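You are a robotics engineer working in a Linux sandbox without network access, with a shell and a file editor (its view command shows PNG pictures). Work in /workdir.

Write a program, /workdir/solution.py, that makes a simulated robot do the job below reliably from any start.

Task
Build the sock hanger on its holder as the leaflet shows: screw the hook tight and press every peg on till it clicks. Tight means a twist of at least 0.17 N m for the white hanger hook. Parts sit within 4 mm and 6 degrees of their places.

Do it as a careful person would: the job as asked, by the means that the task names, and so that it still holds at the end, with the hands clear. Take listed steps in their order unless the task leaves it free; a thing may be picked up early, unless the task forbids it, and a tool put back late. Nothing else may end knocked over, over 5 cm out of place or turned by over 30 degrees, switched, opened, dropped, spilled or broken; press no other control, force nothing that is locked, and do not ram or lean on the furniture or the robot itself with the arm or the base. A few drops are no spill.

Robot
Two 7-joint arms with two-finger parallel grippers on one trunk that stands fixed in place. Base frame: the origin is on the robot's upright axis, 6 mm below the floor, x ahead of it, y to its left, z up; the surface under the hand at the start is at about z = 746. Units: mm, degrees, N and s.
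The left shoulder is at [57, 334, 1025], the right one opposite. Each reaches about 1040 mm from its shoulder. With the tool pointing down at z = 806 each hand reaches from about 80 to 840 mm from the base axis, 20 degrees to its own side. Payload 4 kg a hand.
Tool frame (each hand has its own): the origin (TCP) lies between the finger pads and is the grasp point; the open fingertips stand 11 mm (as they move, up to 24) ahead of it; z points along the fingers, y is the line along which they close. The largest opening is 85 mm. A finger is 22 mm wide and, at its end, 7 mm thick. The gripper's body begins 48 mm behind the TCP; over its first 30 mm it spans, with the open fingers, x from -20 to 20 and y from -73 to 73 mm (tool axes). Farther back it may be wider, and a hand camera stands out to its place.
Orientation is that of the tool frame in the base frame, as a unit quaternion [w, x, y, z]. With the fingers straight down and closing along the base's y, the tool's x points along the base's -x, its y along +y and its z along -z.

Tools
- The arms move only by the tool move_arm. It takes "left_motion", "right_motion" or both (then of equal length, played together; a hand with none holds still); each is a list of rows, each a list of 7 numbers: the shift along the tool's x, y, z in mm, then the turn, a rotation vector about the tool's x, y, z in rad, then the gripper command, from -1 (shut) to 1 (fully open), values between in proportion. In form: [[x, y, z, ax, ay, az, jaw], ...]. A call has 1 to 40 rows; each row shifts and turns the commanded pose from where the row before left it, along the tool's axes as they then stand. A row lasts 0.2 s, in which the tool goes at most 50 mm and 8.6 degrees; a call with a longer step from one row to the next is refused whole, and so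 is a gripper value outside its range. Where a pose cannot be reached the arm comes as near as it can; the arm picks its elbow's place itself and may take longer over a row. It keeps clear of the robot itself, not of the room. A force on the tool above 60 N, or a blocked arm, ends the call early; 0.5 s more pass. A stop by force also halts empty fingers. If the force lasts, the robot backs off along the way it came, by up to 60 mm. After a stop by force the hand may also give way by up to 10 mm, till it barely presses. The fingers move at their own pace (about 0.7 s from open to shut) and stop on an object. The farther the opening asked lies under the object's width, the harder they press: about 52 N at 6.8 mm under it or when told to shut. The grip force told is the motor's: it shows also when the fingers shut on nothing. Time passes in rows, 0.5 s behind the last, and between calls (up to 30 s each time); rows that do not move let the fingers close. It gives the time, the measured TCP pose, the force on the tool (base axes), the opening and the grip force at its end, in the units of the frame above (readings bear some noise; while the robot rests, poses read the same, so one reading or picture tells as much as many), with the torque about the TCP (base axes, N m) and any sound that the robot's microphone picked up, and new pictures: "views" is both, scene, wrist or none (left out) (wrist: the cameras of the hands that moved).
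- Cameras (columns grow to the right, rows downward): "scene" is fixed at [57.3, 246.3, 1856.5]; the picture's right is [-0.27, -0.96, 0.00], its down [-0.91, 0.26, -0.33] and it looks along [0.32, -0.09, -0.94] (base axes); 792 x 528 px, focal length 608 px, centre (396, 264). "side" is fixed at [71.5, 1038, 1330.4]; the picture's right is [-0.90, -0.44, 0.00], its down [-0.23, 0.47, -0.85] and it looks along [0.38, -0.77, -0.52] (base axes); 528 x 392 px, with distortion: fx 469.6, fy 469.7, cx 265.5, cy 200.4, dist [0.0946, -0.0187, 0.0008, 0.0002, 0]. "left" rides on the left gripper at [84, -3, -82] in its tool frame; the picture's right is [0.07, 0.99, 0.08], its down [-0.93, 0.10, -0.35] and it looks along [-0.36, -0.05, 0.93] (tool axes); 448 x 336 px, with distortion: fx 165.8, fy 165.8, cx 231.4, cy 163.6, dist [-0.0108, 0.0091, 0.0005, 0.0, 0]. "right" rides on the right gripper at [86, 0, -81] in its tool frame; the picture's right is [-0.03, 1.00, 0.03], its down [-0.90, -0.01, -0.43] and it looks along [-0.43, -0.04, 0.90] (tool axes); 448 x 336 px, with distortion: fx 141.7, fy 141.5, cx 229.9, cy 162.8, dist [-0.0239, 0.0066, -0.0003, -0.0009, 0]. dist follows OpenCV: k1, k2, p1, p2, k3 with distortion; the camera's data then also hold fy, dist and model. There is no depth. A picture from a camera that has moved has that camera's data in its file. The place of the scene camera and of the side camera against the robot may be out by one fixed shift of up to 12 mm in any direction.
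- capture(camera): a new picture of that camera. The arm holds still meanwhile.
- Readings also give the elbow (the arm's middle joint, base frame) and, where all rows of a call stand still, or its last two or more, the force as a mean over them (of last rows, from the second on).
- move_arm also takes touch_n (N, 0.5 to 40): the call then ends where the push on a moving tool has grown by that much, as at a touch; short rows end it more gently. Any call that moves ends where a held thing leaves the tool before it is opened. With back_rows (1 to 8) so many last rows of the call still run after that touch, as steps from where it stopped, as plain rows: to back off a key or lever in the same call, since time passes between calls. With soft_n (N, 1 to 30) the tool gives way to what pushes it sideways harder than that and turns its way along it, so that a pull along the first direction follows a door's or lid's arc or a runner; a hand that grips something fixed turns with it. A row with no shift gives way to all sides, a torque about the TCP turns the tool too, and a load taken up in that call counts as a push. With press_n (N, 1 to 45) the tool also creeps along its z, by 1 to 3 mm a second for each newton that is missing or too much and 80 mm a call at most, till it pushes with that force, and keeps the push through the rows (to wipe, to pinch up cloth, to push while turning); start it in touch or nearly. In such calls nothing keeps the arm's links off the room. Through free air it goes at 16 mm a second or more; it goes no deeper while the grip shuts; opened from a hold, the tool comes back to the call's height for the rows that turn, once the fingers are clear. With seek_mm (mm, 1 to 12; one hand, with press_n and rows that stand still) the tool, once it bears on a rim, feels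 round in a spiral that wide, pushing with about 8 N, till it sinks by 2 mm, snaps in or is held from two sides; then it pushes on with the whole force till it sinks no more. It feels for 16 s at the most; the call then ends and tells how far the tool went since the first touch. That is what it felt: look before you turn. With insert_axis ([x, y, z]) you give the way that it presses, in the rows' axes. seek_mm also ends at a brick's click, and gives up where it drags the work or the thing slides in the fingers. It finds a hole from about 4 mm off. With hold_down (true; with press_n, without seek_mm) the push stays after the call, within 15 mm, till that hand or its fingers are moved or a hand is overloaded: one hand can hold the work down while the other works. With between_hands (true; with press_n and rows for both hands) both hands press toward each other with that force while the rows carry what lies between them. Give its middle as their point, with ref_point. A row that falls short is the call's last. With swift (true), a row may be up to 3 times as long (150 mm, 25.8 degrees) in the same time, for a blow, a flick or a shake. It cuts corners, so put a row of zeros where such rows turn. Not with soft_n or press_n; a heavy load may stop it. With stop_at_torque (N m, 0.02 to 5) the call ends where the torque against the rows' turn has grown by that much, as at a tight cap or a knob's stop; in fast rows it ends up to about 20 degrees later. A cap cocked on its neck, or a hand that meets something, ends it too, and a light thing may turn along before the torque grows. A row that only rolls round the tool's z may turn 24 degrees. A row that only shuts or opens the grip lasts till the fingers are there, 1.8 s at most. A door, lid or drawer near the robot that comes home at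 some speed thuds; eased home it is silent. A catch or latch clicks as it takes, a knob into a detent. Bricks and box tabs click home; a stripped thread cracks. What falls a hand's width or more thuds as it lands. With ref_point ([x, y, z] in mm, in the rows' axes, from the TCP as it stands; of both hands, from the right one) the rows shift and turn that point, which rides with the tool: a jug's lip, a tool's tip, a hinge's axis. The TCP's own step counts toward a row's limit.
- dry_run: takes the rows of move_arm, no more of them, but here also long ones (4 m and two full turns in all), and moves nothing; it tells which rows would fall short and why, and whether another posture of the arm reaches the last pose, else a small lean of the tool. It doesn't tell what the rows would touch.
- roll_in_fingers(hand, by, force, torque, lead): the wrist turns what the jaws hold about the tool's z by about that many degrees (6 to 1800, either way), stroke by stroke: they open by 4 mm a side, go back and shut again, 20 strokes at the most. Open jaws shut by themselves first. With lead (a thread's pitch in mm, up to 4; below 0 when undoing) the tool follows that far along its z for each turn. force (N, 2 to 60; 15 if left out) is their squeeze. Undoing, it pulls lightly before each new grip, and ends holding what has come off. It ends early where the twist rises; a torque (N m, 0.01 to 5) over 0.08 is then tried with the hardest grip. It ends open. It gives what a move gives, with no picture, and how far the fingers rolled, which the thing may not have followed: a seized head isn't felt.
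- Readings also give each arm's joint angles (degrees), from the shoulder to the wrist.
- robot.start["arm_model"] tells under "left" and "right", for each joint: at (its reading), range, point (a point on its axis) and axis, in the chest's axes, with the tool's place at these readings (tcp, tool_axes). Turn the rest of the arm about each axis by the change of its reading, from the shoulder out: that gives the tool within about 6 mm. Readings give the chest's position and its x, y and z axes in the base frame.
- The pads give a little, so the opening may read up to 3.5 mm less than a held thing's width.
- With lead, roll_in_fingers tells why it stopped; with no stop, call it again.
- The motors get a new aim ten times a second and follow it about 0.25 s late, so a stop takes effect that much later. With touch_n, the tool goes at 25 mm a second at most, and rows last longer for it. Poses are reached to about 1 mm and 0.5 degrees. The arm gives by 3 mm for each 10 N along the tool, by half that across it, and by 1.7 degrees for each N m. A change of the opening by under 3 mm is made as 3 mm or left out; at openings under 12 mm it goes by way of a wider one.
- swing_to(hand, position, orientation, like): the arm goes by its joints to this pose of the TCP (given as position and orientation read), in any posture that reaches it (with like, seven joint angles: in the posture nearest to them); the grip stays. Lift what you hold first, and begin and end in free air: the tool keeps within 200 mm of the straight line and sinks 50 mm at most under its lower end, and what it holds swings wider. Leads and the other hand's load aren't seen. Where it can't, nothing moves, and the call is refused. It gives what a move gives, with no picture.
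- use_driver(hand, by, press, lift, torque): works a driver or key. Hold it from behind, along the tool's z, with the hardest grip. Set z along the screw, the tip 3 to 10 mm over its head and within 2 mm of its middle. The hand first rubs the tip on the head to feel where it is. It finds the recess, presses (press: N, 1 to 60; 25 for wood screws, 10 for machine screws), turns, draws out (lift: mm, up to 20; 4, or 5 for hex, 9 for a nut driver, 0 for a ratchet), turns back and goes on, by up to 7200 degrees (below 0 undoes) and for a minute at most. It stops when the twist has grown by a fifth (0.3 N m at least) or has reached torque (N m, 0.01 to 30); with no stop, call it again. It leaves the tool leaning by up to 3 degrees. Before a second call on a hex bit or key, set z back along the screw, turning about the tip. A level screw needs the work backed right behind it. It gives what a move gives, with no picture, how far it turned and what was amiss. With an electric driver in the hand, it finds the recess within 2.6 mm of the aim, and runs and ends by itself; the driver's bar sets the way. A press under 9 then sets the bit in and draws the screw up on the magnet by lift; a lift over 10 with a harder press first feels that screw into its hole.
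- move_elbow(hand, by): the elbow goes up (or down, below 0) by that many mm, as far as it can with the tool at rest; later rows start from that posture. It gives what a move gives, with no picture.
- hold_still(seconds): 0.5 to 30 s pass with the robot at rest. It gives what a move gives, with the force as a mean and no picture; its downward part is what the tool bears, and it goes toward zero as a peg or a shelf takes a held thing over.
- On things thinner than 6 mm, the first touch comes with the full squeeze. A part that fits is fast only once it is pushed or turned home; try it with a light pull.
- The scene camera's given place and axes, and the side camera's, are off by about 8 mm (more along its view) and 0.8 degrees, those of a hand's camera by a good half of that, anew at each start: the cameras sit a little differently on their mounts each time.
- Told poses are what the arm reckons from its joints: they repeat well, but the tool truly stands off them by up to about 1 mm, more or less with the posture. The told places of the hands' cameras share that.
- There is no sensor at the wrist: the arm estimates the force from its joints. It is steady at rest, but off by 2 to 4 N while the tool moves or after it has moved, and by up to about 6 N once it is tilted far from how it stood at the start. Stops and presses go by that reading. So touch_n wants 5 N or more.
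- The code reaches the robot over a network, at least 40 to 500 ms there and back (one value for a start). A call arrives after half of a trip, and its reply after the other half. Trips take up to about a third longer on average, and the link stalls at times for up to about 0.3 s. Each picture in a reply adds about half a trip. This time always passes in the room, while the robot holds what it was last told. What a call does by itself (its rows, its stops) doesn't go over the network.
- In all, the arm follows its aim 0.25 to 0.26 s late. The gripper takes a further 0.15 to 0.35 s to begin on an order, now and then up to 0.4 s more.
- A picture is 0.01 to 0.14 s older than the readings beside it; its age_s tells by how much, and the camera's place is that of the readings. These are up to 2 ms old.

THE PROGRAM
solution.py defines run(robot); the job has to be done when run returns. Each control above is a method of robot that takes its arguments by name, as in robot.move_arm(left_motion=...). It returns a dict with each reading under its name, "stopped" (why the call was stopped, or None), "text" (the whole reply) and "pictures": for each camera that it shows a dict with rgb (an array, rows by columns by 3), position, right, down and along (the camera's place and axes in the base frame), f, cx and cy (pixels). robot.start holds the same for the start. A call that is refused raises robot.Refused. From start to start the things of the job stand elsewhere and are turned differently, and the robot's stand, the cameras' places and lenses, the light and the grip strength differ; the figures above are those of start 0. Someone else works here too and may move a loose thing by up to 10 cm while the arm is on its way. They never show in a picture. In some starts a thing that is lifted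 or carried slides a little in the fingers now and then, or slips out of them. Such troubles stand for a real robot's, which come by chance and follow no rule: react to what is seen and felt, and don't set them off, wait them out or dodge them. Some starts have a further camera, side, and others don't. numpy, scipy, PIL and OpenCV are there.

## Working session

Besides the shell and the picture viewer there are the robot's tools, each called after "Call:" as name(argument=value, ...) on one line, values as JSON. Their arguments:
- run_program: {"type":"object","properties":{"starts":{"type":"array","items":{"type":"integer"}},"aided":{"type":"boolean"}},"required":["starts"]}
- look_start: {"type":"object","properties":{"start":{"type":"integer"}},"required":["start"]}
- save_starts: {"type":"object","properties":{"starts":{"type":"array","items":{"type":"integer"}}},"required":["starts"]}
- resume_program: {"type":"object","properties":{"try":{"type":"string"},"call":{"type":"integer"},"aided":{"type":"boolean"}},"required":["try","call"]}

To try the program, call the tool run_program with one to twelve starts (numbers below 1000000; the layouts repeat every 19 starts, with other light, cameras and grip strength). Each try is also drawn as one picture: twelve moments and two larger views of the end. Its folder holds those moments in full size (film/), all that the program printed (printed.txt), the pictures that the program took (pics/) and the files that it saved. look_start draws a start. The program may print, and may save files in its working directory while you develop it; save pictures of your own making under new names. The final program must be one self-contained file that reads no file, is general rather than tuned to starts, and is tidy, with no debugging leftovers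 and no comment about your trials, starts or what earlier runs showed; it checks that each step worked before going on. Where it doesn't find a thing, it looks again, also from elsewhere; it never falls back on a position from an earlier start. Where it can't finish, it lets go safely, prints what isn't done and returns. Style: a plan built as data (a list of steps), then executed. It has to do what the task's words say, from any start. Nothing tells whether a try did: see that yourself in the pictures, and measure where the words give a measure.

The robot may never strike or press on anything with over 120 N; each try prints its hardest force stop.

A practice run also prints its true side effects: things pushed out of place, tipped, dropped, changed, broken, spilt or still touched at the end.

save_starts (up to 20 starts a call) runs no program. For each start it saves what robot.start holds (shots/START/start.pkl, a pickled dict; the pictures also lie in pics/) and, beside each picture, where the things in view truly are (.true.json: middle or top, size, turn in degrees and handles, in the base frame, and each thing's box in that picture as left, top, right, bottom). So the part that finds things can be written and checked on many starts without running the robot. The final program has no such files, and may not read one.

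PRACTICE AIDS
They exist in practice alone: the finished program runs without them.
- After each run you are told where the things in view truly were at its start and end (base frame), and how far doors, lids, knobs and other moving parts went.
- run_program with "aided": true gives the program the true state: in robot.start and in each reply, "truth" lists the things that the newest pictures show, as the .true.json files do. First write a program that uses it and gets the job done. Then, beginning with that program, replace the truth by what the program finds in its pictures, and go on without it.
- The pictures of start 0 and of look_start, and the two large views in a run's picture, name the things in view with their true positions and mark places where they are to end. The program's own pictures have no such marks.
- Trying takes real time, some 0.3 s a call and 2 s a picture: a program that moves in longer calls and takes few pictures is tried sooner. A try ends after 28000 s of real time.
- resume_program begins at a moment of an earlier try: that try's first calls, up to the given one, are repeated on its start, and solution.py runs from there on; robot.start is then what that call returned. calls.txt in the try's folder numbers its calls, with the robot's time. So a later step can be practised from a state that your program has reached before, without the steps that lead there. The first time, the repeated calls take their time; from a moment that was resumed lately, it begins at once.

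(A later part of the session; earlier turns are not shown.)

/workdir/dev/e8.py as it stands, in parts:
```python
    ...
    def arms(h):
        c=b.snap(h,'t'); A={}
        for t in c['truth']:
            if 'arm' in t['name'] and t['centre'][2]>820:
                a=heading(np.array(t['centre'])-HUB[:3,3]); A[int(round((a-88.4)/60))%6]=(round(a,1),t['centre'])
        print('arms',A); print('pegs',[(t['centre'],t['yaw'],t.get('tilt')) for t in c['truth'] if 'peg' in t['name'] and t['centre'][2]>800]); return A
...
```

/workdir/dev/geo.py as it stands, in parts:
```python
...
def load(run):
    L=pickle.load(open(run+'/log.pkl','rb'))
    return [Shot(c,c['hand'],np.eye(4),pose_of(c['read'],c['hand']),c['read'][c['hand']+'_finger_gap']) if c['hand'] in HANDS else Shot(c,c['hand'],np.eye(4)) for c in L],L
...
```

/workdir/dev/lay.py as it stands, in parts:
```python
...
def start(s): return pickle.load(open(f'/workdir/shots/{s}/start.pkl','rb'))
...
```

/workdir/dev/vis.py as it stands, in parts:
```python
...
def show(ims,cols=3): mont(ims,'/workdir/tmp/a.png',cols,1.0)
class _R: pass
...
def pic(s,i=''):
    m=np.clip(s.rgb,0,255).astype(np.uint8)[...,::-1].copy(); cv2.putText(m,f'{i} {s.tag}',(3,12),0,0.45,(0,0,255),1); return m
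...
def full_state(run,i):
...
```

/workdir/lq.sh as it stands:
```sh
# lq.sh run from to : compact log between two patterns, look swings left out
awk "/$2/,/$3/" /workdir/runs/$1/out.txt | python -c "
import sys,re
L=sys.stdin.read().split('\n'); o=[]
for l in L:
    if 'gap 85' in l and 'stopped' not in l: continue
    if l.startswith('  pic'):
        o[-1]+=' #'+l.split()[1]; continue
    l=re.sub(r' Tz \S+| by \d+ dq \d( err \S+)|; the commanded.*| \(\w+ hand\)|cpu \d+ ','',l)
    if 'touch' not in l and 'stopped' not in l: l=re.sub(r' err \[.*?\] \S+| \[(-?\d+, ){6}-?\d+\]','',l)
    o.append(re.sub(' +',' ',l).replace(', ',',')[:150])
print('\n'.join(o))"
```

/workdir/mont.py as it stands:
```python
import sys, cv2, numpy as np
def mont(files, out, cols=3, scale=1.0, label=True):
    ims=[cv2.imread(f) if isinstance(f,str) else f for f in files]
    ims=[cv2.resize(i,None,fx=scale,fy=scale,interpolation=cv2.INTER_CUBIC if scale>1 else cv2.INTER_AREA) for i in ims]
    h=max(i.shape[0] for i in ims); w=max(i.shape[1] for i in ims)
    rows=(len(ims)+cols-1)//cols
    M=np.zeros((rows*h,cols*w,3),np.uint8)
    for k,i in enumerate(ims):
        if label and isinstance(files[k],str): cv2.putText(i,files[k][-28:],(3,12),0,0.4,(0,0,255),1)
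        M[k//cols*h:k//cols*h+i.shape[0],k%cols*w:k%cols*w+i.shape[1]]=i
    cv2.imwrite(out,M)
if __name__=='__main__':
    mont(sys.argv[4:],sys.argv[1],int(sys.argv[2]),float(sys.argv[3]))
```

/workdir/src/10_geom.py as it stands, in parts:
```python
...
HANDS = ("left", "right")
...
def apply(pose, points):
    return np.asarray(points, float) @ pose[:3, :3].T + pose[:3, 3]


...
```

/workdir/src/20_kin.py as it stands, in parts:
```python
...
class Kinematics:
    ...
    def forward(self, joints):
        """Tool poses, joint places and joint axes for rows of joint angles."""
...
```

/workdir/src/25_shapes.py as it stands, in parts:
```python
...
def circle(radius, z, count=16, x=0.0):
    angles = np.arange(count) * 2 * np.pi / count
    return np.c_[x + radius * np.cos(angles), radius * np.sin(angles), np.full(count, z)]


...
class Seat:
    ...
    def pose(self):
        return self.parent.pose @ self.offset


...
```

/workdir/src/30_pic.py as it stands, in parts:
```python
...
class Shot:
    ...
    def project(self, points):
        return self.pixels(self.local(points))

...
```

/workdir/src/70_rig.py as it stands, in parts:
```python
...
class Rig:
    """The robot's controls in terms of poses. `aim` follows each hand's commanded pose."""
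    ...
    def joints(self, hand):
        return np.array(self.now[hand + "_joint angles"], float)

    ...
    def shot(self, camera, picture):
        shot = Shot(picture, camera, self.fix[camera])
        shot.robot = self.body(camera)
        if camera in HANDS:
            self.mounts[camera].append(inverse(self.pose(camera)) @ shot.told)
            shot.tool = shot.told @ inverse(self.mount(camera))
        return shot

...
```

```bash
cd /workdir; sh lq.sh 033_start68 'hub 1' 'hub 3' | cut -c1-230 | head -90; grep -n 'right hand was stopped' runs/033_start68/out.txt | cut -c1-500; cat src/75_move.py
```

```text
STEP set the hook on the hub 1 call 170 #48 #49 #50 #51
 > search_round [533.7,194.1,828.1] [] hook true[-0.9,-1.3,-0.5] -180 t101 False
 > choose left at [470.3,212.0,761.4] to [350.0,0.0,1023.3] holder tilt 101 w 17
 485 move l [554 96 946] F[0.7,-2.8,-0.4] gap 27.7 
 485-490 swing l [462 222 912] gap 27.7 
 491 move l [462 222 842] F[-1.5,-0.4,0.2] gap 27.7 
 495 move l [478 230 780] err [-0.1,0.1,-0.1] 0.3 F[1.0,-1.5,1.4] gap 27.7 touch_n=11 
 496 move l [478 230 780] F[1.1,-1.5,1.6] gap 10.1 
 500 move l [470 238 822] err [-0.2,-0.3,0.4] 0.3 F[-0.3,-1.4,-0.6] gap 10.1 touch_n=11 
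 501 move l [470 238 997] F[0.4,-0.7,0.4] gap 10.1 
 501-504 swing l [358 87 941] gap 10.1 
 504-505 swing(2,) l [337 30 983] gap 10.1 
 505-507 swing(1,) l [ 343 15 1017] gap 10.1 
 507-508 swing(1,) l [ 360 10 1055] gap 10.1 
 505-508 swing(2,) l [ 360 10 1055] gap 10.1 
 504-508 swing l [ 360 10 1055] gap 10.1  #52
 514-515 swing r [ 285 -110 1099] by 49 dq 43 err 51.6 gap 85.0 [8,-20,-5,123,-38,59,68] stopped: the arm was blocked (forearm on something outside)
Could not set the hook on the hub yet: the right hand was stopped: stopped: the arm was blocked (forearm on something outside)
 517 move l [ 360 10 1068] err [-0.2,0.0,-0.2] 0.2 F[-4.3,-2.5,-2.3] gap 10.1 touch_n=14 
 520-523 swing l [408 155 952] gap 10.1 
 523-525 swing l [ 478 420 1010] gap 10.1 
 526 move l [478 420 835] F[-0.1,0.4,0.4] gap 10.1 
 533 move l [478 420 780] err [-0.9,-0.7,0.7] 0.1 F[0.3,0.6,1.6] gap 10.1 touch_n=6 stopped in row 29: the force on 
 > lower False [1.5,3.8,1.8,0.1,-0.1,-0.1]
 534 move l [478 419 780] F[0.4,0.6,1.4] gap 21.1 
 536 move l [478 419 825] F[-0.6,-1.7,-0.1] gap 21.1 
 538 move l [478 419 870] F[-1.1,-1.0,-2.2] gap 21.1 
STEP set the hook on the hub 2 call 206
 540 move l [478 419 870] F[-1.2,-1.0,-2.2] gap 84.6 
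 540-551 swing l [526 499 867] gap 84.6  #53
 551-556 swing l [389 480 867] gap 84.6  #54
 556-570 swing l [402 337 886] gap 84.6  #55
 570-573 swing l [509 294 867] gap 84.6  #56
 > search_round [469.9,400.7,762.0] [] hook true[0.4,-1.1,-0.8] -180 t106 False
 > choose left at [472.2,403.3,756.9] to [350.0,0.0,1023.3] holder tilt 106 w 17
 603 move l [509 294 866] F[-1.1,-2.8,-0.1] gap 28.1 
 603-609 swing l [474 420 855] gap 28.1 
 614 move l [482 420 777] err [0.4,-0.2,0.2] 0.3 F[-1.1,-0.3,1.8] gap 28.1 touch_n=11 
 616 move l [482 420 777] F[-1.2,0.2,2.5] gap 10.5 
 618 move l [482 420 811] err [0.1,0.3,-0.4] 0.4 F[-0.6,-0.7,-1.0] gap 10.5 touch_n=11 
 620 move l [ 482 420 1020] F[0.8,-0.4,0.3] gap 10.5 
 620-623 swing l [403 153 947] gap 10.5 
 623-624 swing(2,) l [364 60 987] gap 10.5 
 624-626 swing(1,) l [ 357 30 1019] gap 10.5 
 626-627 swing(1,) l [ 359 10 1054] gap 10.5 
 624-627 swing(2,) l [ 359 10 1054] gap 10.5 
 623-627 swing l [ 359 10 1054] gap 10.5  #57 #58 #59
 > choose right at [350.0,3.8,1074.5] to [532.2,60.4,862.7] hub tilt 0 w 9
 663 move r [ 221 19 1161] F[2.4,1.0,0.5] gap 19.5 
 664 move r [ 221 19 1196] F[1.2,1.8,-0.6] gap 19.5 
 664-667 swing r [ 346 8 1181] gap 19.5  #60
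 > confirm true[-1.9,0.4,1.2] 179 t6 [1.3,0.7,0.1,0.3,0.2,0.4] q0.98
 670 move r [ 344 9 1136] err [-0.1,0.5,-0.1] 0.4 F[0.2,1.9,1.4] gap 19.5 touch_n=9 
 672 move r [ 344 9 1136] F[0.1,1.2,2.6] gap 8.6 
 673 move l [ 359 10 1054] F[-6.8,-1.2,-2.3] gap 32.4 
 675 move l [ 388 42 1041] F[-5.3,-1.5,-4.8] gap 32.4 
 677 move r [ 344 9 1186] err [-0.3,0.2,-33.6] 0.3 F[-0.3,1.1,-1.7] gap 8.6 touch_n=10 stopped in row 6: the force on 
 678 move r [ 344 9 1136] F[1.2,-0.3,1.5] gap 8.6 
Could not set the hook on the hub yet: the hook holds fast
 679 move r [ 344 9 1136] F[0.1,-0.8,0.6] gap 19.9 heard: thud
 681 move r [ 344 9 1181] F[0.0,1.6,-0.9] gap 19.9 heard: thud,thud
 684 move l [ 388 43 1086] F[-5.8,-1.1,-4.0] gap 32.4 
STEP set the hook on the hub 3 call 251

259:Could not set the hook on the hub yet: the right hand was stopped: stopped (right hand): the arm was blocked (forearm on something outside); the commanded pose is now the measured one
# ---------------------------------------------------------------- moving clear of everything

AMPLE = 25.0


class Space:
    """What a hand has to keep clear of: clouds of points, the table, and the table's two ends."""

    def __init__(self, clouds, table, ends):
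        self.clouds, self.table, self.ends = clouds, table, ends
        self.lows, self.highs = (np.array([pick(cloud, 0) for cloud in clouds]) for pick in (np.min, np.max))

    def room(self, shape, pose, above=1.0):
        """The gap round a shape at a pose, up to AMPLE; it has to stay `above` the table."""
        corners = apply(pose, shape.corners)
        low, high = corners.min(0), corners.max(0)
        if low[2] < self.table + above or low[1] < self.ends[0] or high[1] > self.ends[1]:
            return -AMPLE
        near = np.flatnonzero(((self.highs > low - AMPLE) & (self.lows < high + AMPLE)).all(1))
        points = apply(inverse(pose), np.vstack([self.clouds[i] for i in near] + [np.empty((0, 3))]))
        points = points[((points > shape.corners.min(0) - AMPLE) & (points < shape.corners.max(0) + AMPLE)).all(1)]
        return min(shape.distance(points).min(), AMPLE) if len(points) else AMPLE

    def floor(self, place):
        """The level of whatever lies under a place."""
        points = np.vstack(self.clouds)
        return points[(np.linalg.norm((points - place)[:, :2], axis=1) < 6) & (points[:, 2] < place[2] + 3), 2].max(initial=self.table)

    def room_for(self, riders, pose):
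        """The gap round shapes that ride on a tool, each with its offset."""
        return min(self.room(shape, pose @ offset, -5) for shape, offset in riders)

    def leeway(self, riders, pose, way, most):
        """How far a tool and its riders can go one way."""
        return next((by - 8 for by in range(0, most + 1, 8) if self.room_for(riders, shift(*by * way) @ pose) < 2), most)

    def escape(self, pose, riders):
        """Poses by which a tool and its riders get back and up into the open; empty if no way is found."""
        def room(at):
            return self.room_for(riders, shift(*at) @ pose)

        steps = [step for step in itertools.product((-8, 0, 8), (-8, 0, 8), (0, 8)) if any(step)]
        queue, known, away = [(0.0, [(0, 0, 0)], room((0, 0, 0)))], {(0, 0, 0)}, Z - pose[:3, 2]
        while queue and len(known) < 500:
            _, path, before = heapq.heappop(queue)
            if all(room(path[-1] + rise * Z) > 12 for rise in range(0, 200, 20)):
                return [shift(*at) @ pose for at in path + [path[-1] + 30 * Z]]
            for at in {tuple(np.add(path[-1], step)) for step in steps} - known:
                known.add(at)
                if (gap := room(at)) >= min(before, 3):
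                    heapq.heappush(queue, (np.hypot(*at[:2]) / 4 - away @ at - 2 * min(gap, 12), path + [at], gap))
        return []


class Mover:
    """Takes the hands from place to place.

    `loads` holds, for each hand, a thing and its pose in the tool. While one hand works the other is parked, unless it
    has a load or is `leaning` on something.
    """

    def __init__(self, rig, bench):
        self.rig, self.bench = rig, bench
        self.loads, self.parked, self.leaning, self.trails = {}, set(), set(), {hand: [] for hand in HANDS}
        middle = bench.hub.pose[1, 3]
        self.ends = min(-490, middle - 600), max(490, middle + 750)
        rig.arms["right"].rightmost = self.ends[0] + 55
        self.parking = {}
        for hand, side in SIDE.items():
            pose = shift(400, side * max(400, side * middle + 460), bench.table + 400) @ FINGERS_DOWN
            self.parking[hand] = pose, rig.arms[hand].best([pose])[0]

    def is_busy(self, hand):
        return hand in self.loads or hand in self.leaning

    def best(self, hand, poses, alone=False):
        """The best posture for the poses beside the other arm, and its cost."""
        other = OTHER[hand]
        posture = self.rig.joints(other) if self.is_busy(other) and not alone else self.parking[other][1]
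        return self.rig.arms[hand].best(poses, self.rig.arms[other].links(tuple(posture)))

    def space(self, *without, hands=()):
        clouds = [apply(thing.pose, thing.shape.skin) for thing in self.bench.things if thing not in without]
        clouds += [apply(self.rig.pose(hand), gripper(round(self.rig.gap(hand))).skin) for hand in hands]
        return Space(clouds, self.bench.table, self.ends)

    def _is_free(self, hand, space, postures):
        """Whether the hand, its load and its arm stay clear while the joints go from posture to posture."""
        rig, other = self.rig, OTHER[hand]
        path = np.vstack([np.linspace(a, b, int(np.abs((b - a) * [3, 3, 3, 3, 2, 2, 1]).max() / 8) + 2)
                          for a, b in zip(postures, postures[1:])])
        poses, joints, _ = rig.arms[hand].forward(path)
        gaps = spacing(links(poses, joints), rig.arms[other].links(tuple(rig.joints(other))))
        if gaps.min() < min(ARM_ROOM, *gaps[[0, -1]]) - 3 or joints[1:, 3:, 1].min() < min(space.ends[0] + 45, joints[0, 3:, 1].min()):
            return False
        shapes = [(gripper(round(rig.gap(hand))), np.eye(4))]
        if hand in self.loads:
            shapes.append((self.loads[hand][0].shape, self.loads[hand][1]))
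        for shape, offset in shapes:
            least = min(AMPLE, *(space.room(shape, pose @ offset) for pose in poses[[0, -1]])) - 3
            if any(space.room(shape, pose @ offset, 12) < least for pose in poses[1:-1]):
                return False
        return True

    def _routes(self, hand, goal, posture):
        """Ways to the goal, the lowest first: a pose to rise to, and the postures to swing through from there."""
        arm, here, joints = self.rig.arms[hand], self.rig.aim[hand], self.rig.joints(hand)

        def lifted(pose, like):
            rises = [shift(z=rise) @ pose for rise in np.arange(35, self.bench.table + 470 - pose[2, 3], 35)]
            return [(pose, like)] + [(up, q) for up in rises if (q := arm.nearest(up, like)) is not None]

        pairs = sorted(itertools.product(lifted(here, joints), lifted(goal, posture)),
                       key=lambda pair: sum(pose[2, 3] ** 2 for pose, _ in pair))
        for (up, first), (_, last) in pairs:
            yield up, [first, last]
        for (up, first), (_, last) in pairs:
            yield up, [first, np.r_[self.parking[hand][1][:6], (first[6] + last[6]) / 2], last]

    def _legs(self, hand, first, last):
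        """Postures that split a swing into legs that are nearly straight."""
        places = self.rig.arms[hand].forward(np.linspace(first, last, 13))[0][:, :3, 3]
        bulge = np.linalg.norm(places - np.linspace(places[0], places[-1], 13), axis=1).max()
        if bulge < 140 and places[:, 2].min() > places[[0, -1], 2].min() - 30:
            return [last]
        return self._legs(hand, first, (first + last) / 2) + self._legs(hand, (first + last) / 2, last)

    def travel(self, hand, goal, posture):
        """Take the hand to the goal; tells whether it got there."""
        rig, arm = self.rig, self.rig.arms[hand]
        space = self.space(*self.loads.get(hand, ())[:1], hands=[OTHER[hand]])
        route = next((route for route in self._routes(hand, goal, posture) if self._is_free(hand, space, route[1])), None)
        if route is None:
            return False
        self.parked.discard(hand)
        up, postures = route
        stopped = apart(up, rig.aim[hand])[0] > 1 and rig.move(hand, [up], rest=1)
        if not stopped and apart(up, rig.pose(hand))[0] < 6:
            with suppress(rig.robot.Refused):
                for leg in [leg for pair in zip(postures, postures[1:]) for leg in self._legs(hand, *pair)]:
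                    stopped = stopped or rig.swing(hand, goal if leg is posture else arm.forward(leg[None])[0][0], leg)
                stopped = stopped or max(apart(rig.aim[hand], goal)) > 2 and rig.move(hand, [goal], rest=1)
        if stopped:
            raise Trouble(f"the {hand} hand was stopped: {stopped}")
        return max(apart(rig.pose(hand), goal)) < 6

    def go(self, hand, goal, posture):
        """Travel to a goal; if there is no way from where the hand is, back by the places from which it has just looked."""
        while not self.travel(hand, goal, posture):
            if not self.trails[hand]:
                raise Trouble(f"no free way for the {hand} hand")
            self.travel(hand, *self.trails[hand].pop())
        self.trails[hand].clear()

    def approach(self, hand, *poses):
        """Go to the first pose, in a posture that suits the others too."""
        self.park(OTHER[hand])
        posture, cost = self.best(hand, poses)
        if not np.isfinite(cost):
            raise Trouble(f"the place is out of the {hand} hand's reach")
        self.go(hand, poses[0], posture)

    def line(self, hand, *poses, **options):
        for path in (poses, poses[-1:], poses[-1:]):
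            if stopped := self.rig.move(hand, list(path), **options):
                raise Trouble(f"the {hand} hand was stopped: {stopped}")
            if max(apart(self.rig.pose(hand), poses[-1])) < 1.8:
                return
            if np.linalg.norm(self.rig.force(hand)) > 14:
                raise Trouble(f"the {hand} hand meets something")
        if max(apart(self.rig.pose(hand), poses[-1])) > 6:
            raise Trouble(f"the {hand} hand fell short of its aim")

    def park(self, hand):
        if hand not in self.parked and not self.is_busy(hand):
            self.go(hand, *self.parking[hand])
            self.parked.add(hand)

    def look(self, hand, target, distance, roll=0.0, lean=(0, 0, 0)):
        """A list of one picture of a place, the camera being rolled and leant about as asked; empty if out of reach."""
        eye = self.rig.mount(hand)[:3, 3]
        self.park(OTHER[hand])
        outward, space = unit((target - self.rig.arms[hand].shoulder) * [1, 1, 0]), self.space(hands=[OTHER[hand]])
        for farther, extra in itertools.product((0, 50, 100), (0, 12, -12, 24, -24, 36, 48)):
            pose = turn(np.cross(Z, lean - extra * outward)) @ turn((heading(outward) + roll) * Z) @ FINGERS_DOWN
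            pose[:3, 3] = target - apply(pose, eye + (distance + farther) * turn(-14 * Y)[:3, 2])
            posture, cost = self.best(hand, [pose])
            if cost < 2 and space.room(gripper(round(self.rig.gap(hand))), pose, AMPLE) >= AMPLE and self.travel(hand, pose, posture):
                self.trails[hand].append((pose, posture))
                return [self.rig.capture(hand)]
        return []
```

```bash
cd /workdir
cat src/20_kin.py; python sm.py '03*' 'inner|outer' | grep -E 'w1[23] |==' | cut -c1-100 | grep -B1 w1; cat > tmp/m2.py <<'E'
exec(open('/workdir/dev/vis.py').read())
rig,S,b,m=full_state('033_start68',52)
a=rig.arms['right']
print(rig.joints('right'))
for q in (rig.joints('right'),[8,-20,-5,123,-38,59,68]):
    p,j,_=a.forward(np.array([q],float)); print(j[0].round(), p[0].round(2))
print(b.hub.pose[:3,3], apply(b.leaflet.pose,b.leaflet.shape.corners).round())
E
OMP_NUM_THREADS=1 python tmp/m2.py; ls runs/033_start68 runs/033_start68/film
```

```text
# ---------------------------------------------------------------- the arm's joints

def spin(axis, degrees):
    """Rotation matrices about one axis for many angles."""
    k = np.cross(np.eye(3), axis)
    a = np.radians(degrees)[:, None, None]
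    return np.eye(3) + np.sin(a) * k + (1 - np.cos(a)) * (k @ k)


def links(tools, joints):
    """For rows of tool poses and joint places: points along the arm, the last two in the gripper's body and camera."""
    ends = [joints[:, 1], joints[:, 3], joints[:, 5], (tools @ [0, 0, -95, 1])[:, :3]]
    along = [a + share * (b - a) for a, b in zip(ends, ends[1:]) for share in (0.25, 0.5, 0.75, 1)]
    return np.stack(along + [(tools @ [65, 0, -100, 1])[:, :3]], 1)


def spacing(own, other):
    """How near each row of links comes to the other arm's."""
    return np.linalg.norm(own[:, :, None] - other, axis=3).min((1, 2), initial=1e3)


NO_LINKS, ARM_ROOM = np.empty((0, 3)), 155.0


class Kinematics:
    """One arm as shoulder, elbow and wrist; the elbow's swivel is the free choice."""

    SWIVELS = np.arange(-60.0, 61.0, 10.0)

    def __init__(self, model, chest):
        self.axes = unit(np.array(model["axis"]) @ chest[:3, :3].T)
        self.points = apply(chest, model["point"])
        self.tool = chest @ frame(model["tcp"], np.array(model["tool_axes"]).T)
        self.low, self.high = np.array(model["range"]).T
        tools, points, axes = self.forward(-np.array([model["at"]]))
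        self.tool, self.points, self.axes = tools[0], points[0], axes[0]
        self.signs = np.sign(self.axes.sum(1))
        self.shoulder = np.r_[self.points[0, :2], self.points[1, 2]]
        self.upper, self.fore = np.diff(self.points[[1, 3, 5], 2])
        self.hand = self.tool[2, 3] - self.points[5, 2]
        self.rightmost = -np.inf

    def forward(self, joints):
        """Tool poses, joint places and joint axes for rows of joint angles."""
        rot, at = np.tile(np.eye(3), (len(joints), 1, 1)), np.zeros((len(joints), 3))
        points, axes = [], []
        for axis, point, angles in zip(self.axes, self.points, np.transpose(joints)):
            points.append(rot @ point + at)
            axes.append(rot @ axis)
            rot = rot @ spin(axis, angles)
            at = points[-1] - rot @ point
        poses = np.tile(np.eye(4), (len(joints), 1, 1))
        poses[:, :3, :3], poses[:, :3, 3] = rot, at
        return poses @ self.tool, np.stack(points, 1), np.stack(axes, 1)

    @lru_cache(maxsize=16)
    def links(self, posture):
        return links(*self.forward(np.array([posture]))[:2])[0]

    def _solve(self, wrists, axes):
        span = np.linalg.norm(wrists, axis=1)
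        cos_bend = (span ** 2 - self.upper ** 2 - self.fore ** 2) / (2 * self.upper * self.fore)
        bend = np.arccos(np.clip(cos_bend, -1, 1))
        lean = np.arctan2(self.fore * np.sin(bend), self.upper + self.fore * np.cos(bend))[:, None]
        line = unit(wrists)
        side = unit(np.cross(Z, line))
        swivel = np.radians(self.SWIVELS)[:, None]
        upper = np.cos(lean) * line + np.sin(lean) * (np.cos(swivel) * np.cross(line, side) + np.sin(swivel) * side)
        back = np.where((upper[:, :2] * line[:, :2]).sum(1) < 0, -1.0, 1.0)
        q = np.zeros((len(wrists), 7))
        q[:, 0] = heading((back[:, None] * upper).T)
        q[:, 1] = back * np.degrees(np.arccos(np.clip(upper[:, 2], -1, 1)))
        rot = spin(Z, q[:, 0]) @ spin(Y, q[:, 1])
        q[:, 2] = heading(np.einsum("nji,nj->in", rot, wrists))
        q[:, 3] = np.degrees(bend)
        rot = rot @ spin(Z, q[:, 2]) @ spin(Y, q[:, 3])
        rest = rot.transpose(0, 2, 1) @ axes @ self.tool[:3, :3].T
        over = np.where(rest[:, 0, 2] < -0.5 * np.abs(rest[:, 1, 2]), -1.0, 1.0)
        q[:, 4] = heading((over[:, None] * rest[:, :, 2]).T)
        q[:, 5] = over * np.degrees(np.arccos(np.clip(rest[:, 2, 2], -1, 1)))
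        rest = (spin(Z, q[:, 4]) @ spin(Y, q[:, 5])).transpose(0, 2, 1) @ rest
        q[:, 6] = heading(rest[:, :, 0].T)
        return q * self.signs

    def postures(self, pose, beside=NO_LINKS):
        """Joint angles for each swivel, and how awkward each is beside the other arm's links (inf: out of reach)."""
        wrist = pose[:3, 3] - self.hand * pose[:3, 2] - self.shoulder
        q = self._solve(np.tile(wrist, (len(self.SWIVELS), 1)), pose[:3, :3])
        tools, joints, _ = self.forward(q)
        q = self._solve(wrist + pose[:3, 3] - tools[:, :3, 3], pose[:3, :3])
        room, aside = np.minimum(q - self.low, self.high - q).min(1), spacing(links(tools, joints), beside) - ARM_ROOM
        cost = ((self.SWIVELS / 40) ** 2 + np.maximum(0, 14 - room) / 8 + np.maximum(0, 35 - q[:, 3]) / 8
                + np.maximum(0, 20 - np.abs(q[:, 5])) / 15 + np.maximum(0, 90 - aside) / 70)
        possible = (room > 3) & (q[:, 3] > 16) & (aside > 0) & (joints[:, 3:, 1].min(1) > self.rightmost)
        return q, np.where(possible, cost, np.inf)

    def best(self, poses, beside=NO_LINKS):
        """The posture at the first pose from which all the poses are reached best, and its cost."""
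        first, total = self.postures(poses[0], beside)
        before = first
        for pose in poses[1:]:
            if not np.isfinite(total).any():
                break
            q, cost = self.postures(pose, beside)
            total = np.maximum(total, np.where(np.abs(q - before)[:, 4:].max(1) < 110, cost, np.inf))
            before = q
        return first[np.argmin(total)], total.min()

    def nearest(self, pose, like):
        """The posture at a pose that is most like the given one, or None."""
        q, cost = self.postures(pose)
        unlike = np.abs(q - like).sum(1) + 1e-3 * cost
        return q[unlike.argmin()] if np.isfinite(unlike.min()) else None


== 030_start50
outer 3 1 211s L L L L l97w17SPOT L L L r12w12 1.3 T-0.4 snap[0 1 13] 0.8
--
== 032_start20
inner 1 0 48s l24w12 1.4 T1.1 snap[0 -2 24] -0.1
inner 2 5 59s r24w12 L L 4.7 T-2.9[1.7 0.0 -2.9 -0.2 -0.2 0.0] upto[-2 0 4] 4.6 !! the peg is not se
inner 2 7 66s r34w12 L L 4.7 T-2.6[2.0 -0.3 -2.6 -0.1 -0.0 0.4] upto[-9 0 9] 4.8 !! the peg is not s
== 032_start38
outer 2 1 58s L L L L l24w13 !! the peg has left the fingers
== 032_start39
inner 3 0 79s l24w12 0.8 F7.6[1.8 -0.3 7.6 -0.2 -0.0 -0.0] L L 1.3 T0.5 snap[1 -1 10] 0.1
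inner 5 0 41s l12w12 0.3 T0.9[1.9 -0.2 0.9 0.2 0.2 -0.1] snap[-1 -1 10] 0.3
inner 6 0 38s l12w12 0.9 T1.0 snap[-1 1 12] 0.9
outer 1 0 40s l12w12 0.9 T0.6 snap[-2 1 11] -0.3
outer 2 0 89s l24w12 L L L L 0.2 T-1.2 snap[-1 1 10] 0.5
--
== 032_start54
inner 1 0 39s r0w13 -0.5 T1.3 snap[-3 -1 21] -0.1
--
== 033_start58
inner 2 0 32s r12w12 0.4 T1.4 snap[0 -3 12] 0.5
inner 3 0 34s l24w12 0.2 T1.9 snap[0 1 12] -0.0
inner 5 0 43s l12w12 0.6 T1.4 snap[0 0 14] -0.4
inner 6 0 35s l12w12 0.1 T1.5 snap[-1 0 13] -0.3
outer 1 0 60s l12w12 0.3 T1.1 upto[1 1 14] HOLD r0 0.1 upto[-1 -2 8] snap[0 0 14] -0.6
outer 2 0 117s l24w12 L L L L -0.2 T-1.3 upto[0 0 14] HOLD r0 0.1 upto[0 -2 9] snap[2 -1 13] -0.2
--
== 033_start67
inner 3 1 125s L L L L l24w13 L L 2.0 T-0.1 snap[-1 0 32] 0.2
--
== 033_start69
inner 2 1 79s L L L L r24w12 -1.3 T1.3 snap[-3 0 9] 0.0
== 033_start70
inner 4 0 13s l34w12 !! the fingers shut to 5.6 mm, which is not the peg's width
inner 4 1 68s L L L l24w12 -0.3 T1.0 snap[1 0 7] -0.4
outer 4 0 22s l24w12 !! FORCED
outer 6 0 20s l34w12 !! the fingers shut to 0.0 mm, which is not the peg's width
outer 6 1 72s L L L l24w12 -0.3 T-0.1 snap[3 1 5] -0.4
== 033_start71
inner 1 0 33s r12w13 -1.6 T1.1 snap[-2 -2 7] 0.3
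inner 2 0 34s r12w13 -1.6 snap@touch T0.6 -1.9
inner 3 0 26s r12w13 !! FORCED
== 033_start74
outer 2 1 61s L L L L l34w13 !! the fingers shut to 6.0 mm, which is not the peg's width
== 033_start75
inner 2 1 69s L L L L r24w13 0.1 T0.7 snap[-3 -2 26] 0.5
[ 27.8 -40.3 -10.2 134.4 -22.1  32.4  19. ]
[[  60. -330.  896.]
 [  62. -335. 1025.]
 [ -55. -404. 1185.]
 [-179. -462. 1345.]
 [ -13. -337. 1328.]
 [  74. -277. 1320.]
 [ 170. -180. 1222.]] [[   0.41    0.71    0.57  250.9 ]
 [   0.41   -0.71    0.58  -97.84]
 [   0.81   -0.     -0.58 1139.66]
 [   0.      0.      0.      1.  ]]
[[  60. -330.  896.]
 [  61. -335. 1025.]
 [ -10. -352. 1222.]
 [ -82. -355. 1420.]
 [ 115. -306. 1373.]
 [ 215. -284. 1349.]
 [ 254. -188. 1217.]] [[   0.33    0.92    0.23  286.46]
 [   0.72   -0.4     0.57 -107.72]
 [   0.61   -0.02   -0.79 1104.49]
 [   0.      0.      0.      1.  ]]
[532.18  60.43 854.3 ] [[ 825.  346.  738.]
 [ 824.  346.  738.]
 [ 844.  345.  771.]
 [ 843.  345.  771.]
 [ 797.  -79.  738.]
 [ 796.  -79.  738.]
 [ 816.  -80.  771.]
 [ 815.  -80.  771.]
 [ 844.  345.  771.]
 [ 843.  345.  771.]
 [ 863.  344.  804.]
 [ 862.  344.  805.]
 [ 816.  -80.  771.]
 [ 815.  -80.  771.]
 [ 835.  -82.  804.]
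 [ 835.  -82.  805.]
 [ 863.  344.  804.]
 [ 862.  344.  805.]
 [ 882.  342.  838.]
 [ 882.  342.  838.]
 [ 835.  -82.  804.]
 [ 835.  -82.  805.]
 [ 855.  -83.  838.]
 [ 854.  -83.  838.]
 [ 882.  342.  838.]
 [ 882.  342.  838.]
 [ 902.  341.  871.]
 [ 901.  341.  871.]
 [ 855.  -83.  838.]
 [ 854.  -83.  838.]
 [ 874.  -84.  871.]
 [ 873.  -84.  871.]
 [ 902.  341.  871.]
 [ 901.  341.  871.]
 [ 921.  340.  904.]
 [ 920.  340.  905.]
 [ 874.  -84.  871.]
 [ 873.  -84.  871.]
 [ 893.  -85.  904.]
 [ 892.  -85.  905.]
 [ 921.  340.  904.]
 [ 920.  340.  905.]
 [ 940.  339.  938.]
 [ 939.  339.  938.]
 [ 893.  -85.  904.]
 [ 892.  -85.  905.]
 [ 912.  -87.  938.]
 [ 911.  -87.  938.]
 [ 940.  339.  938.]
 [ 939.  339.  938.]
 [ 959.  337.  971.]
 [ 958.  337.  971.]
 [ 912.  -87.  938.]
 [ 911.  -87.  938.]
 [ 931.  -88.  971.]
 [ 930.  -88.  971.]
 [ 959.  337.  971.]
 [ 958.  337.  971.]
 [ 978.  336. 1004.]
 [ 978.  336. 1005.]
 [ 931.  -88.  971.]
 [ 930.  -88.  971.]
 [ 951.  -89. 1004.]
 [ 950.  -89. 1005.]
 [ 796.  -79.  738.]
 [ 796.  -79.  742.]
 [ 824.  346.  738.]
 [ 824.  346.  742.]
 [ 985.  -92.  738.]
 [ 985.  -92.  742.]
 [1013.  334.  738.]
 [1013.  334.  742.]]
runs/033_start68:
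calls.txt
film
film.png
log.pks
out.txt
pics
printed.txt
solution.py

runs/033_start68/film:
00_0s.png
01_44s.png
02_94s.png
03_180s.png
04_254s.png
05_356s.png
06_570s.png
07_792s.png
08_1039s.png
09_1222s.png
10_1434s.png
11_1638s.png
```

View /workdir/runs/033_start68/film.png

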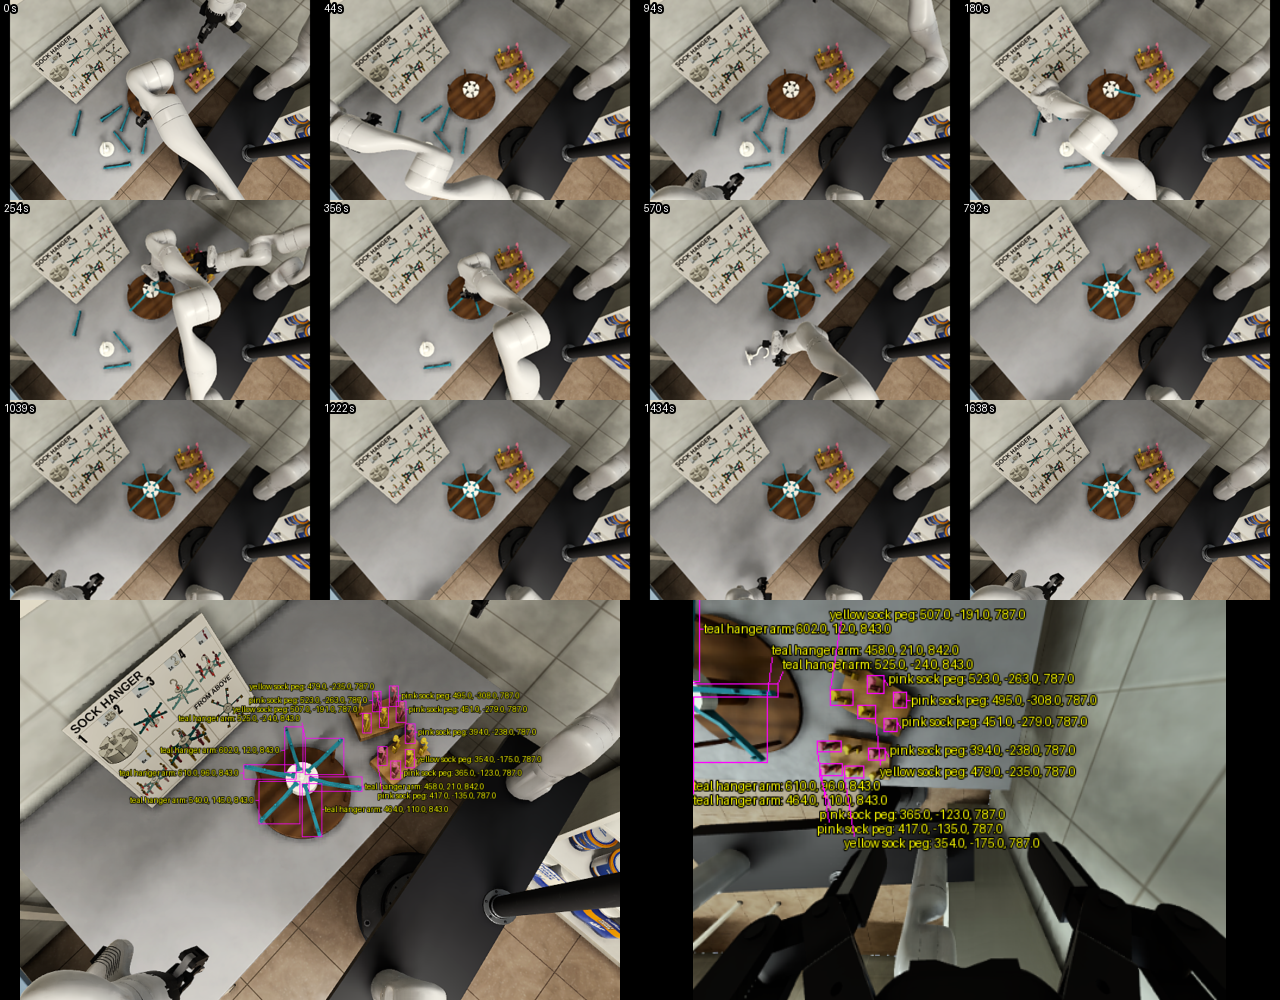

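```bash
cd /workdir; grep -h 'outside' runs/*/out.txt | cut -c1-220 | head -20; cat tmp/j2.py; cat dev/rec.py | head -80
```

```text
  514-515 swing r [ 285 -110 1099] by 49 dq 43 err 51.6 gap 85.0 [8, -20, -5, 123, -38, 59, 68] stopped (right hand): the arm was blocked (forearm on something outside); the commanded pose is now the measured one
Could not set the hook on the hub yet: the right hand was stopped: stopped (right hand): the arm was blocked (forearm on something outside); the commanded pose is now the measured one
exec(open('dev/vis.py').read())
from lay import start
for s,L in pickle.load(open(f'tmp/lay{sys.argv[1]}.pkl','rb')).items():
    if len(sys.argv)>2 and str(s) not in sys.argv[2:]: continue
    r=_R(); r.start=start(s); rig=Rig(r)
    find_leaflet=lambda *a:(Thing('leaflet',Shape(L['card'][0],1,10),'white',L['card'][1]),None)
    b=Bench(L['hub'],L['sc'],[]); k=b.kit
    b.things+=[Thing('arm',k.arm,'teal',p) for p in L['arms']]+[Thing('peg',k.peg,'pink',p) for p in L['pegs']]+[Thing('hook',k.hook,'plastic',p) for p in [L['hook']] if p is not None]
    m=Mover(rig,b); P=Planner(m); t0=time.time(); o=[]
    def do(name,seats,things):
        while seats and things:
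            try: c=P.choose(things,seats)
            except Trouble: o.append(f'FAIL{len(things)}'); break
            o.append(f'{c.hand[0]}{angle_between((c.seat.pose@c.grasp.pose)[:3,2],-Z):.0f}'+'o'*(c.grasp not in grasps(k,name))); c.thing.pose=c.seat.pose; m.parked={OTHER[c.hand]}
            if c.seat.parent is b.stand: o.append('spot'); continue
            c.thing.seat=c.seat; things.remove(c.thing); seats.remove(c.seat)
            if name=='peg' and b.overhangs(c.seat):
                rig.now[c.hand+'_joint angles']=m.best(c.hand,strokes('peg',c.seat.pose@c.grasp.pose))[0]; m.leaning={c.hand}
                try:
                    p=P.hold([t for t in b.named('peg') if t.seat and t.pose[:3,0]@c.seat.pose[:3,0]<0],POKES)
                    o[-1]+=f'({angle_between((p.seat.pose@p.grasp.pose)[:3,2],-Z):.0f} {m.best(p.hand,[p.seat.pose@p.grasp.pose])[1]:.1f})'
                except Trouble: o[-1]+='(NO)'
                m.leaning=set()
            else: o.pop()
        o.append('|')
    do('arm',[Seat(b.hub,k.arm_seat(i)) for i in range(6)],b.named('arm'))
    for a in b.named('arm'): b.things.remove(a)
    b.things+=[Thing('arm',k.arm,'teal',b.hub.pose@k.arm_seat(i)) for i in range(6)]
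    do('hook',[Seat(b.hub,upright((0,0,8.5),y)) for y in range(0,360,20)],b.named('hook'))
    pegs=b.named('peg')
    for pin in (0,1):
        use=[Thing('peg',k.peg,'pink',p) for p in (L['pegs'][:6] if pin==0 else L['pegs'][-6:])]
        b.things=[t for t in b.things if t.name!='peg' or t.seat or not any(t.overlaps(u) for u in use)]+use
        do('peg',[Seat(a,k.peg_seat(pin)) for a in b.named('arm')],use)
    print(s,f'{time.time()-t0:.0f}s',*o)


import pickle, sys, time, traceback
_out=sys.stdout
sys.stdout=open('out.txt','w',buffering=1)
LOG=[]; TRUTH=[]
def r1(v): return np.round(v,1).tolist()
def six(a,b): d=inverse(a)@b; return r1(np.r_[d[:3,3],turn_of(d)])
_note=Rig._note; NC=[0]
def note_(self,r): NC[0]+=1; _note(self,r)
Rig._note=note_
def capture_(self,camera):
    NC[0]+=1; r=self.robot.capture(camera=camera); TRUTH[:]=r.get('truth') or []
    return self.shot(camera,r['pictures'][camera])
Rig.capture=capture_
def terr(th):
    c=[t for t in TRUTH if th.name in t['name']]
    if not c: return ''
    t=min(c,key=lambda t:np.linalg.norm(t['centre']-th.middle)); return f"true{r1(th.pose[:3,:3].T@(t['centre']-th.middle))} {wrap(t['yaw']-heading(th.pose[:3,0])):.0f} t{t.get('tilt','')}"
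_shot=Rig.shot
def shot_(self,camera,picture):
    J=getattr(self,'job',None)
    c=dict(picture); c.update(hand=camera,tag=sys._getframe(2).f_code.co_name,fix=self.fix[camera],truth=list(TRUTH),read={k:v for k,v in self.now.items() if k not in('pictures','text')})
    if J and J.fitter: c.update(things=[(t.name,t.colour,t.pose,t.seat is not None) for t in J.bench.things],scale=J.bench.kit.scale,loads={h:(J.bench.things.index(l[0]),l[1]) for h,l in J.mover.loads.items() if l[0] in J.bench.things})
    with open('log.pks','ab') as f: pickle.dump(c,f)
    print(f'  pic {len(LOG)} {c["tag"]}'); LOG.append(0)
    return _shot(self,camera,picture)
Rig.shot=shot_
_swing=Rig.swing
def swing_(self,hand,pose,q,*a):
    q0=self.joints(hand); t0=self.now['clock']; r=_swing(self,hand,pose,q,*a); L=self.now
    print(f'  {t0:.0f}-{L["clock"]:.0f} swing{a or ""} {hand[0]} {np.round(pose[:3,3]).astype(int)} by {np.abs(q-q0).max():.0f} dq {np.abs(q-self.joints(hand)).max():.0f} err {apart(self.pose(hand),pose)[0]:.1f} gap {self.gap(hand)}',np.round(q).astype(int).tolist(),r or '',*[l for l in L['text'].split('\n') if l.startswith('heard')]); return r
Rig.swing=swing_
_move=Rig.move
def move_(self,hand,poses,*a,**k):
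    r=_move(self,hand,poses,*a,**k); L=self.now
    print(f'  {L["clock"]:.0f} move {hand[0]} {np.round(poses[-1][:3,3]).astype(int)} err {r1(self.pose(hand)[:3,3]-poses[-1][:3,3])} {apart(self.pose(hand),poses[-1])[1]:.1f} F{L[hand+"_ft_force"]} Tz {L[hand+"_ft_torque"][2]} gap {self.gap(hand)}',*[f'{x}={y}' for x,y in k.items() if x not in('step','rest','angle','insert_axis')],(r or '')[:44],*[l for l in L['text'].split('\n') if l.startswith('heard')]); return r
Rig.move=move_
_adjust=adjust; ADJ=[]
def adjust(*a,**k):
    v,q=_adjust(*a,**k); ADJ.append((v,q)); return v,q
def watch(cls,name,tell):
    f=getattr(cls,name)
    def g(self,*a,**k):
        ADJ.clear(); r=None
        try:
            r=f(self,*a,**k); return r
        finally:
            try: print(' >',name,tell(self,r,*a),*[f'{r1(v)} q{q:.2f}' for v,q in ADJ[:3] if name not in('take_stock','choose','search_round')])
            except Exception as e: print(' >',name,'?',repr(e))
    setattr(cls,name,g)
watch(Fitter,'confirm',lambda s,r,t,h:terr(t))
watch(Fitter,'sight_load',lambda s,r,h,*a:(setattr(s.mover.loads[h][0],'pose',r.tool@s.mover.loads[h][1]),terr(s.mover.loads[h][0]))[1])
watch(Fitter,'sight',lambda s,r,t,shots:f'skew {s.bench.skew(t):.1f} {terr(t)}' if t.name=='arm' else '')
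watch(Fitter,'lower',lambda s,r,c,seat:f'{r} {six(seat,s.load_pose(c.hand))}')
watch(Fitter,'check',lambda s,r,t,shots:f'{terr(t)}')
watch(Fitter,'press',lambda s,r,h,most:f'{most} {s.rig.clicked()} {r1(r)}')
def tell(r): return 'SHOVE' if not r.hand else f'{r.hand} at {r1(r.thing.middle)} to {r1(r.seat.pose[:3,3])} {r.seat.parent.name} tilt {angle_between((r.seat.pose@r.grasp.pose)[:3,2],-Z):.0f} w {r.grasp.width:.0f}'
watch(Planner,'choose',lambda s,r,*a:tell(r))
watch(Planner,'hold',lambda s,r,*a:tell(r))
watch(Fitter,'twist',lambda s,r,*a:f'{r[0]:.0f} {r[1]:.2f}')
watch(Bench,'search_round',lambda s,r,*a:f'{r1(a[0])} {s.missing()} {s.things[-1].name} {terr(s.things[-1])} {s.things[-1].seat is not None}')
watch(Bench,'take_stock',lambda s,r,*a:s.missing())
_init=Job.__init__
def init_(self,robot): _init(self,robot); self.rig.job=self; globals()['JOB']=self
Job.__init__=init_
def _step(s):
    def do(job,*a): print('STEP',s.what,job.attempt,f'cpu {time.process_time():.0f} call {NC[0]}'); return getattr(Job,s.do.__name__)(job,*a)
    return s._replace(do=do)
PLAN=[_step(s) for s in PLAN]
_run=run
def run(robot):
    try: _run(robot)
    except Exception: print('CRASH',traceback.format_exc()[-900:].replace('\n',' | '))
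    for l in open('out.txt'):
        if l[:4] in('Coul','Not ','CRAS','The '): _out.write(l[:900 if l[1]=='R' else 130].rstrip()+'\n')
```

```bash
cd /workdir; cat > tmp/m3.py <<'E'
exec(open('/workdir/dev/vis.py').read())
from lay import start
ims=[]
for s in range(19):
    st=start(s)
    if 'side' in st['pictures']:
        r=_R(); r.start=st; rig=Rig(r); sh=rig.shot('side',st['pictures']['side']); sh.tag=''
        m=pic(sh,s); u=sh.project(np.array([-82,-355,1420.])); cv2.circle(m,tuple(int(x) for x in u),5,(0,0,255),2)
        ims.append(cv2.resize(m,(396,294)))
show(ims,4)
# how far back / high did elbows go in other runs
import re
for d in sorted(glob.glob('/workdir/runs/03[123]*')):
    rig,S=None,None
    L=pickle.load(open(d+'/log.pks','rb')); r=_R(); r.start=L['read']
    rig=Rig(r); o=[]
    for h in HANDS:
        Q=np.array([eval(x) for x in re.findall(r'swing\S* %s .*?gap \S+ (\[.*?\])'%h[0],open(d+'/out.txt').read())],float)
        if not len(Q): continue
        e=rig.arms[h].forward(Q)[1][:,3]; o.append((e[e[:,0].argmin()].round(),(e[:,0]<-20).sum(),len(e)))
    print(d[-11:],o)
E
OMP_NUM_THREADS=1 python tmp/m3.py | sed 's/array//g; s/np.int64//g'
```

```text
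031_start46 [(([ -24.,  325., 1437.]), (1), 181), (([-195., -439., 1342.]), (10), 118)]
031_start53 [(([  61.,  406., 1439.]), (0), 102), (([ -19., -504., 1400.]), (0), 64)]
032_start20 [(([  26.,   80., 1362.]), (0), 95), (([ 105., -355., 1443.]), (0), 68)]
032_start38 [(([-128.,  306., 1400.]), (3), 93), (([  41.,  -48., 1337.]), (0), 56)]
032_start39 [(([  99.,  350., 1443.]), (0), 41), (([  75., -251., 1438.]), (0), 70)]
032_start40 [(([-246.,   93., 1189.]), (1), 65), (([  59., -159., 1409.]), (0), 40)]
032_start49 [(([ 106.,  259., 1437.]), (0), 57), (([  95., -343., 1444.]), (0), 35)]
032_start53 [(([  73.,  339., 1445.]), (0), 38), (([  41., -361., 1444.]), (0), 53)]
032_start54 [(([  94.,  345., 1444.]), (0), 44), (([  97., -326., 1444.]), (0), 53)]
032_start56 [(([  65.,  333., 1446.]), (0), 41), (([ 110., -387., 1439.]), (0), 49)]
032_start60 [(([  52.,  334., 1446.]), (0), 62), (([  53., -336., 1446.]), (0), 39)]
032_start61 [(([  61.,  335., 1445.]), (0), 11), (([  83., -331., 1445.]), (0), 11)]
032_start63 [(([  -5.,  455., 1421.]), (0), 49), (([   1., -355., 1441.]), (0), 46)]
032_start64 [(([-170.,  374., 1375.]), (2), 88), (([ -89., -273., 1414.]), (3), 67)]
033_start58 [(([  99.,  350., 1443.]), (0), 43), (([  -5., -322., 1441.]), (0), 66)]
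033_start61 [(([-110.,  280., 1406.]), (2), 81), (([  -2., -348., 1441.]), (0), 51)]
033_start66 [(([-109.,  278., 1406.]), (6), 113), (([-142.,  -98., 1312.]), (4), 136)]
033_start67 [(([  50.,  398., 1440.]), (0), 79), (([ -89., -276., 1414.]), (4), 76)]
033_start68 [(([  29.,  575., 1365.]), (0), 134), (([-184., -460., 1342.]), (4), 79)]
033_start69 [(([-110.,  280., 1406.]), (4), 66), (([   4., -315., 1442.]), (0), 80)]
033_start70 [(([ -97.,  276., 1411.]), (5), 94), (([ -31., -498., 1400.]), (1), 137)]
033_start71 [(([ -28.,  500., 1400.]), (1), 100), (([ 105., -355., 1442.]), (0), 83)]
033_start74 [(([ -99.,  284., 1412.]), (3), 100), (([-128., -306., 1400.]), (3), 58)]
033_start75 [(([ -20.,  303., 1437.]), (0), 58), (([ -34., -497., 1400.]), (1), 88)]
```

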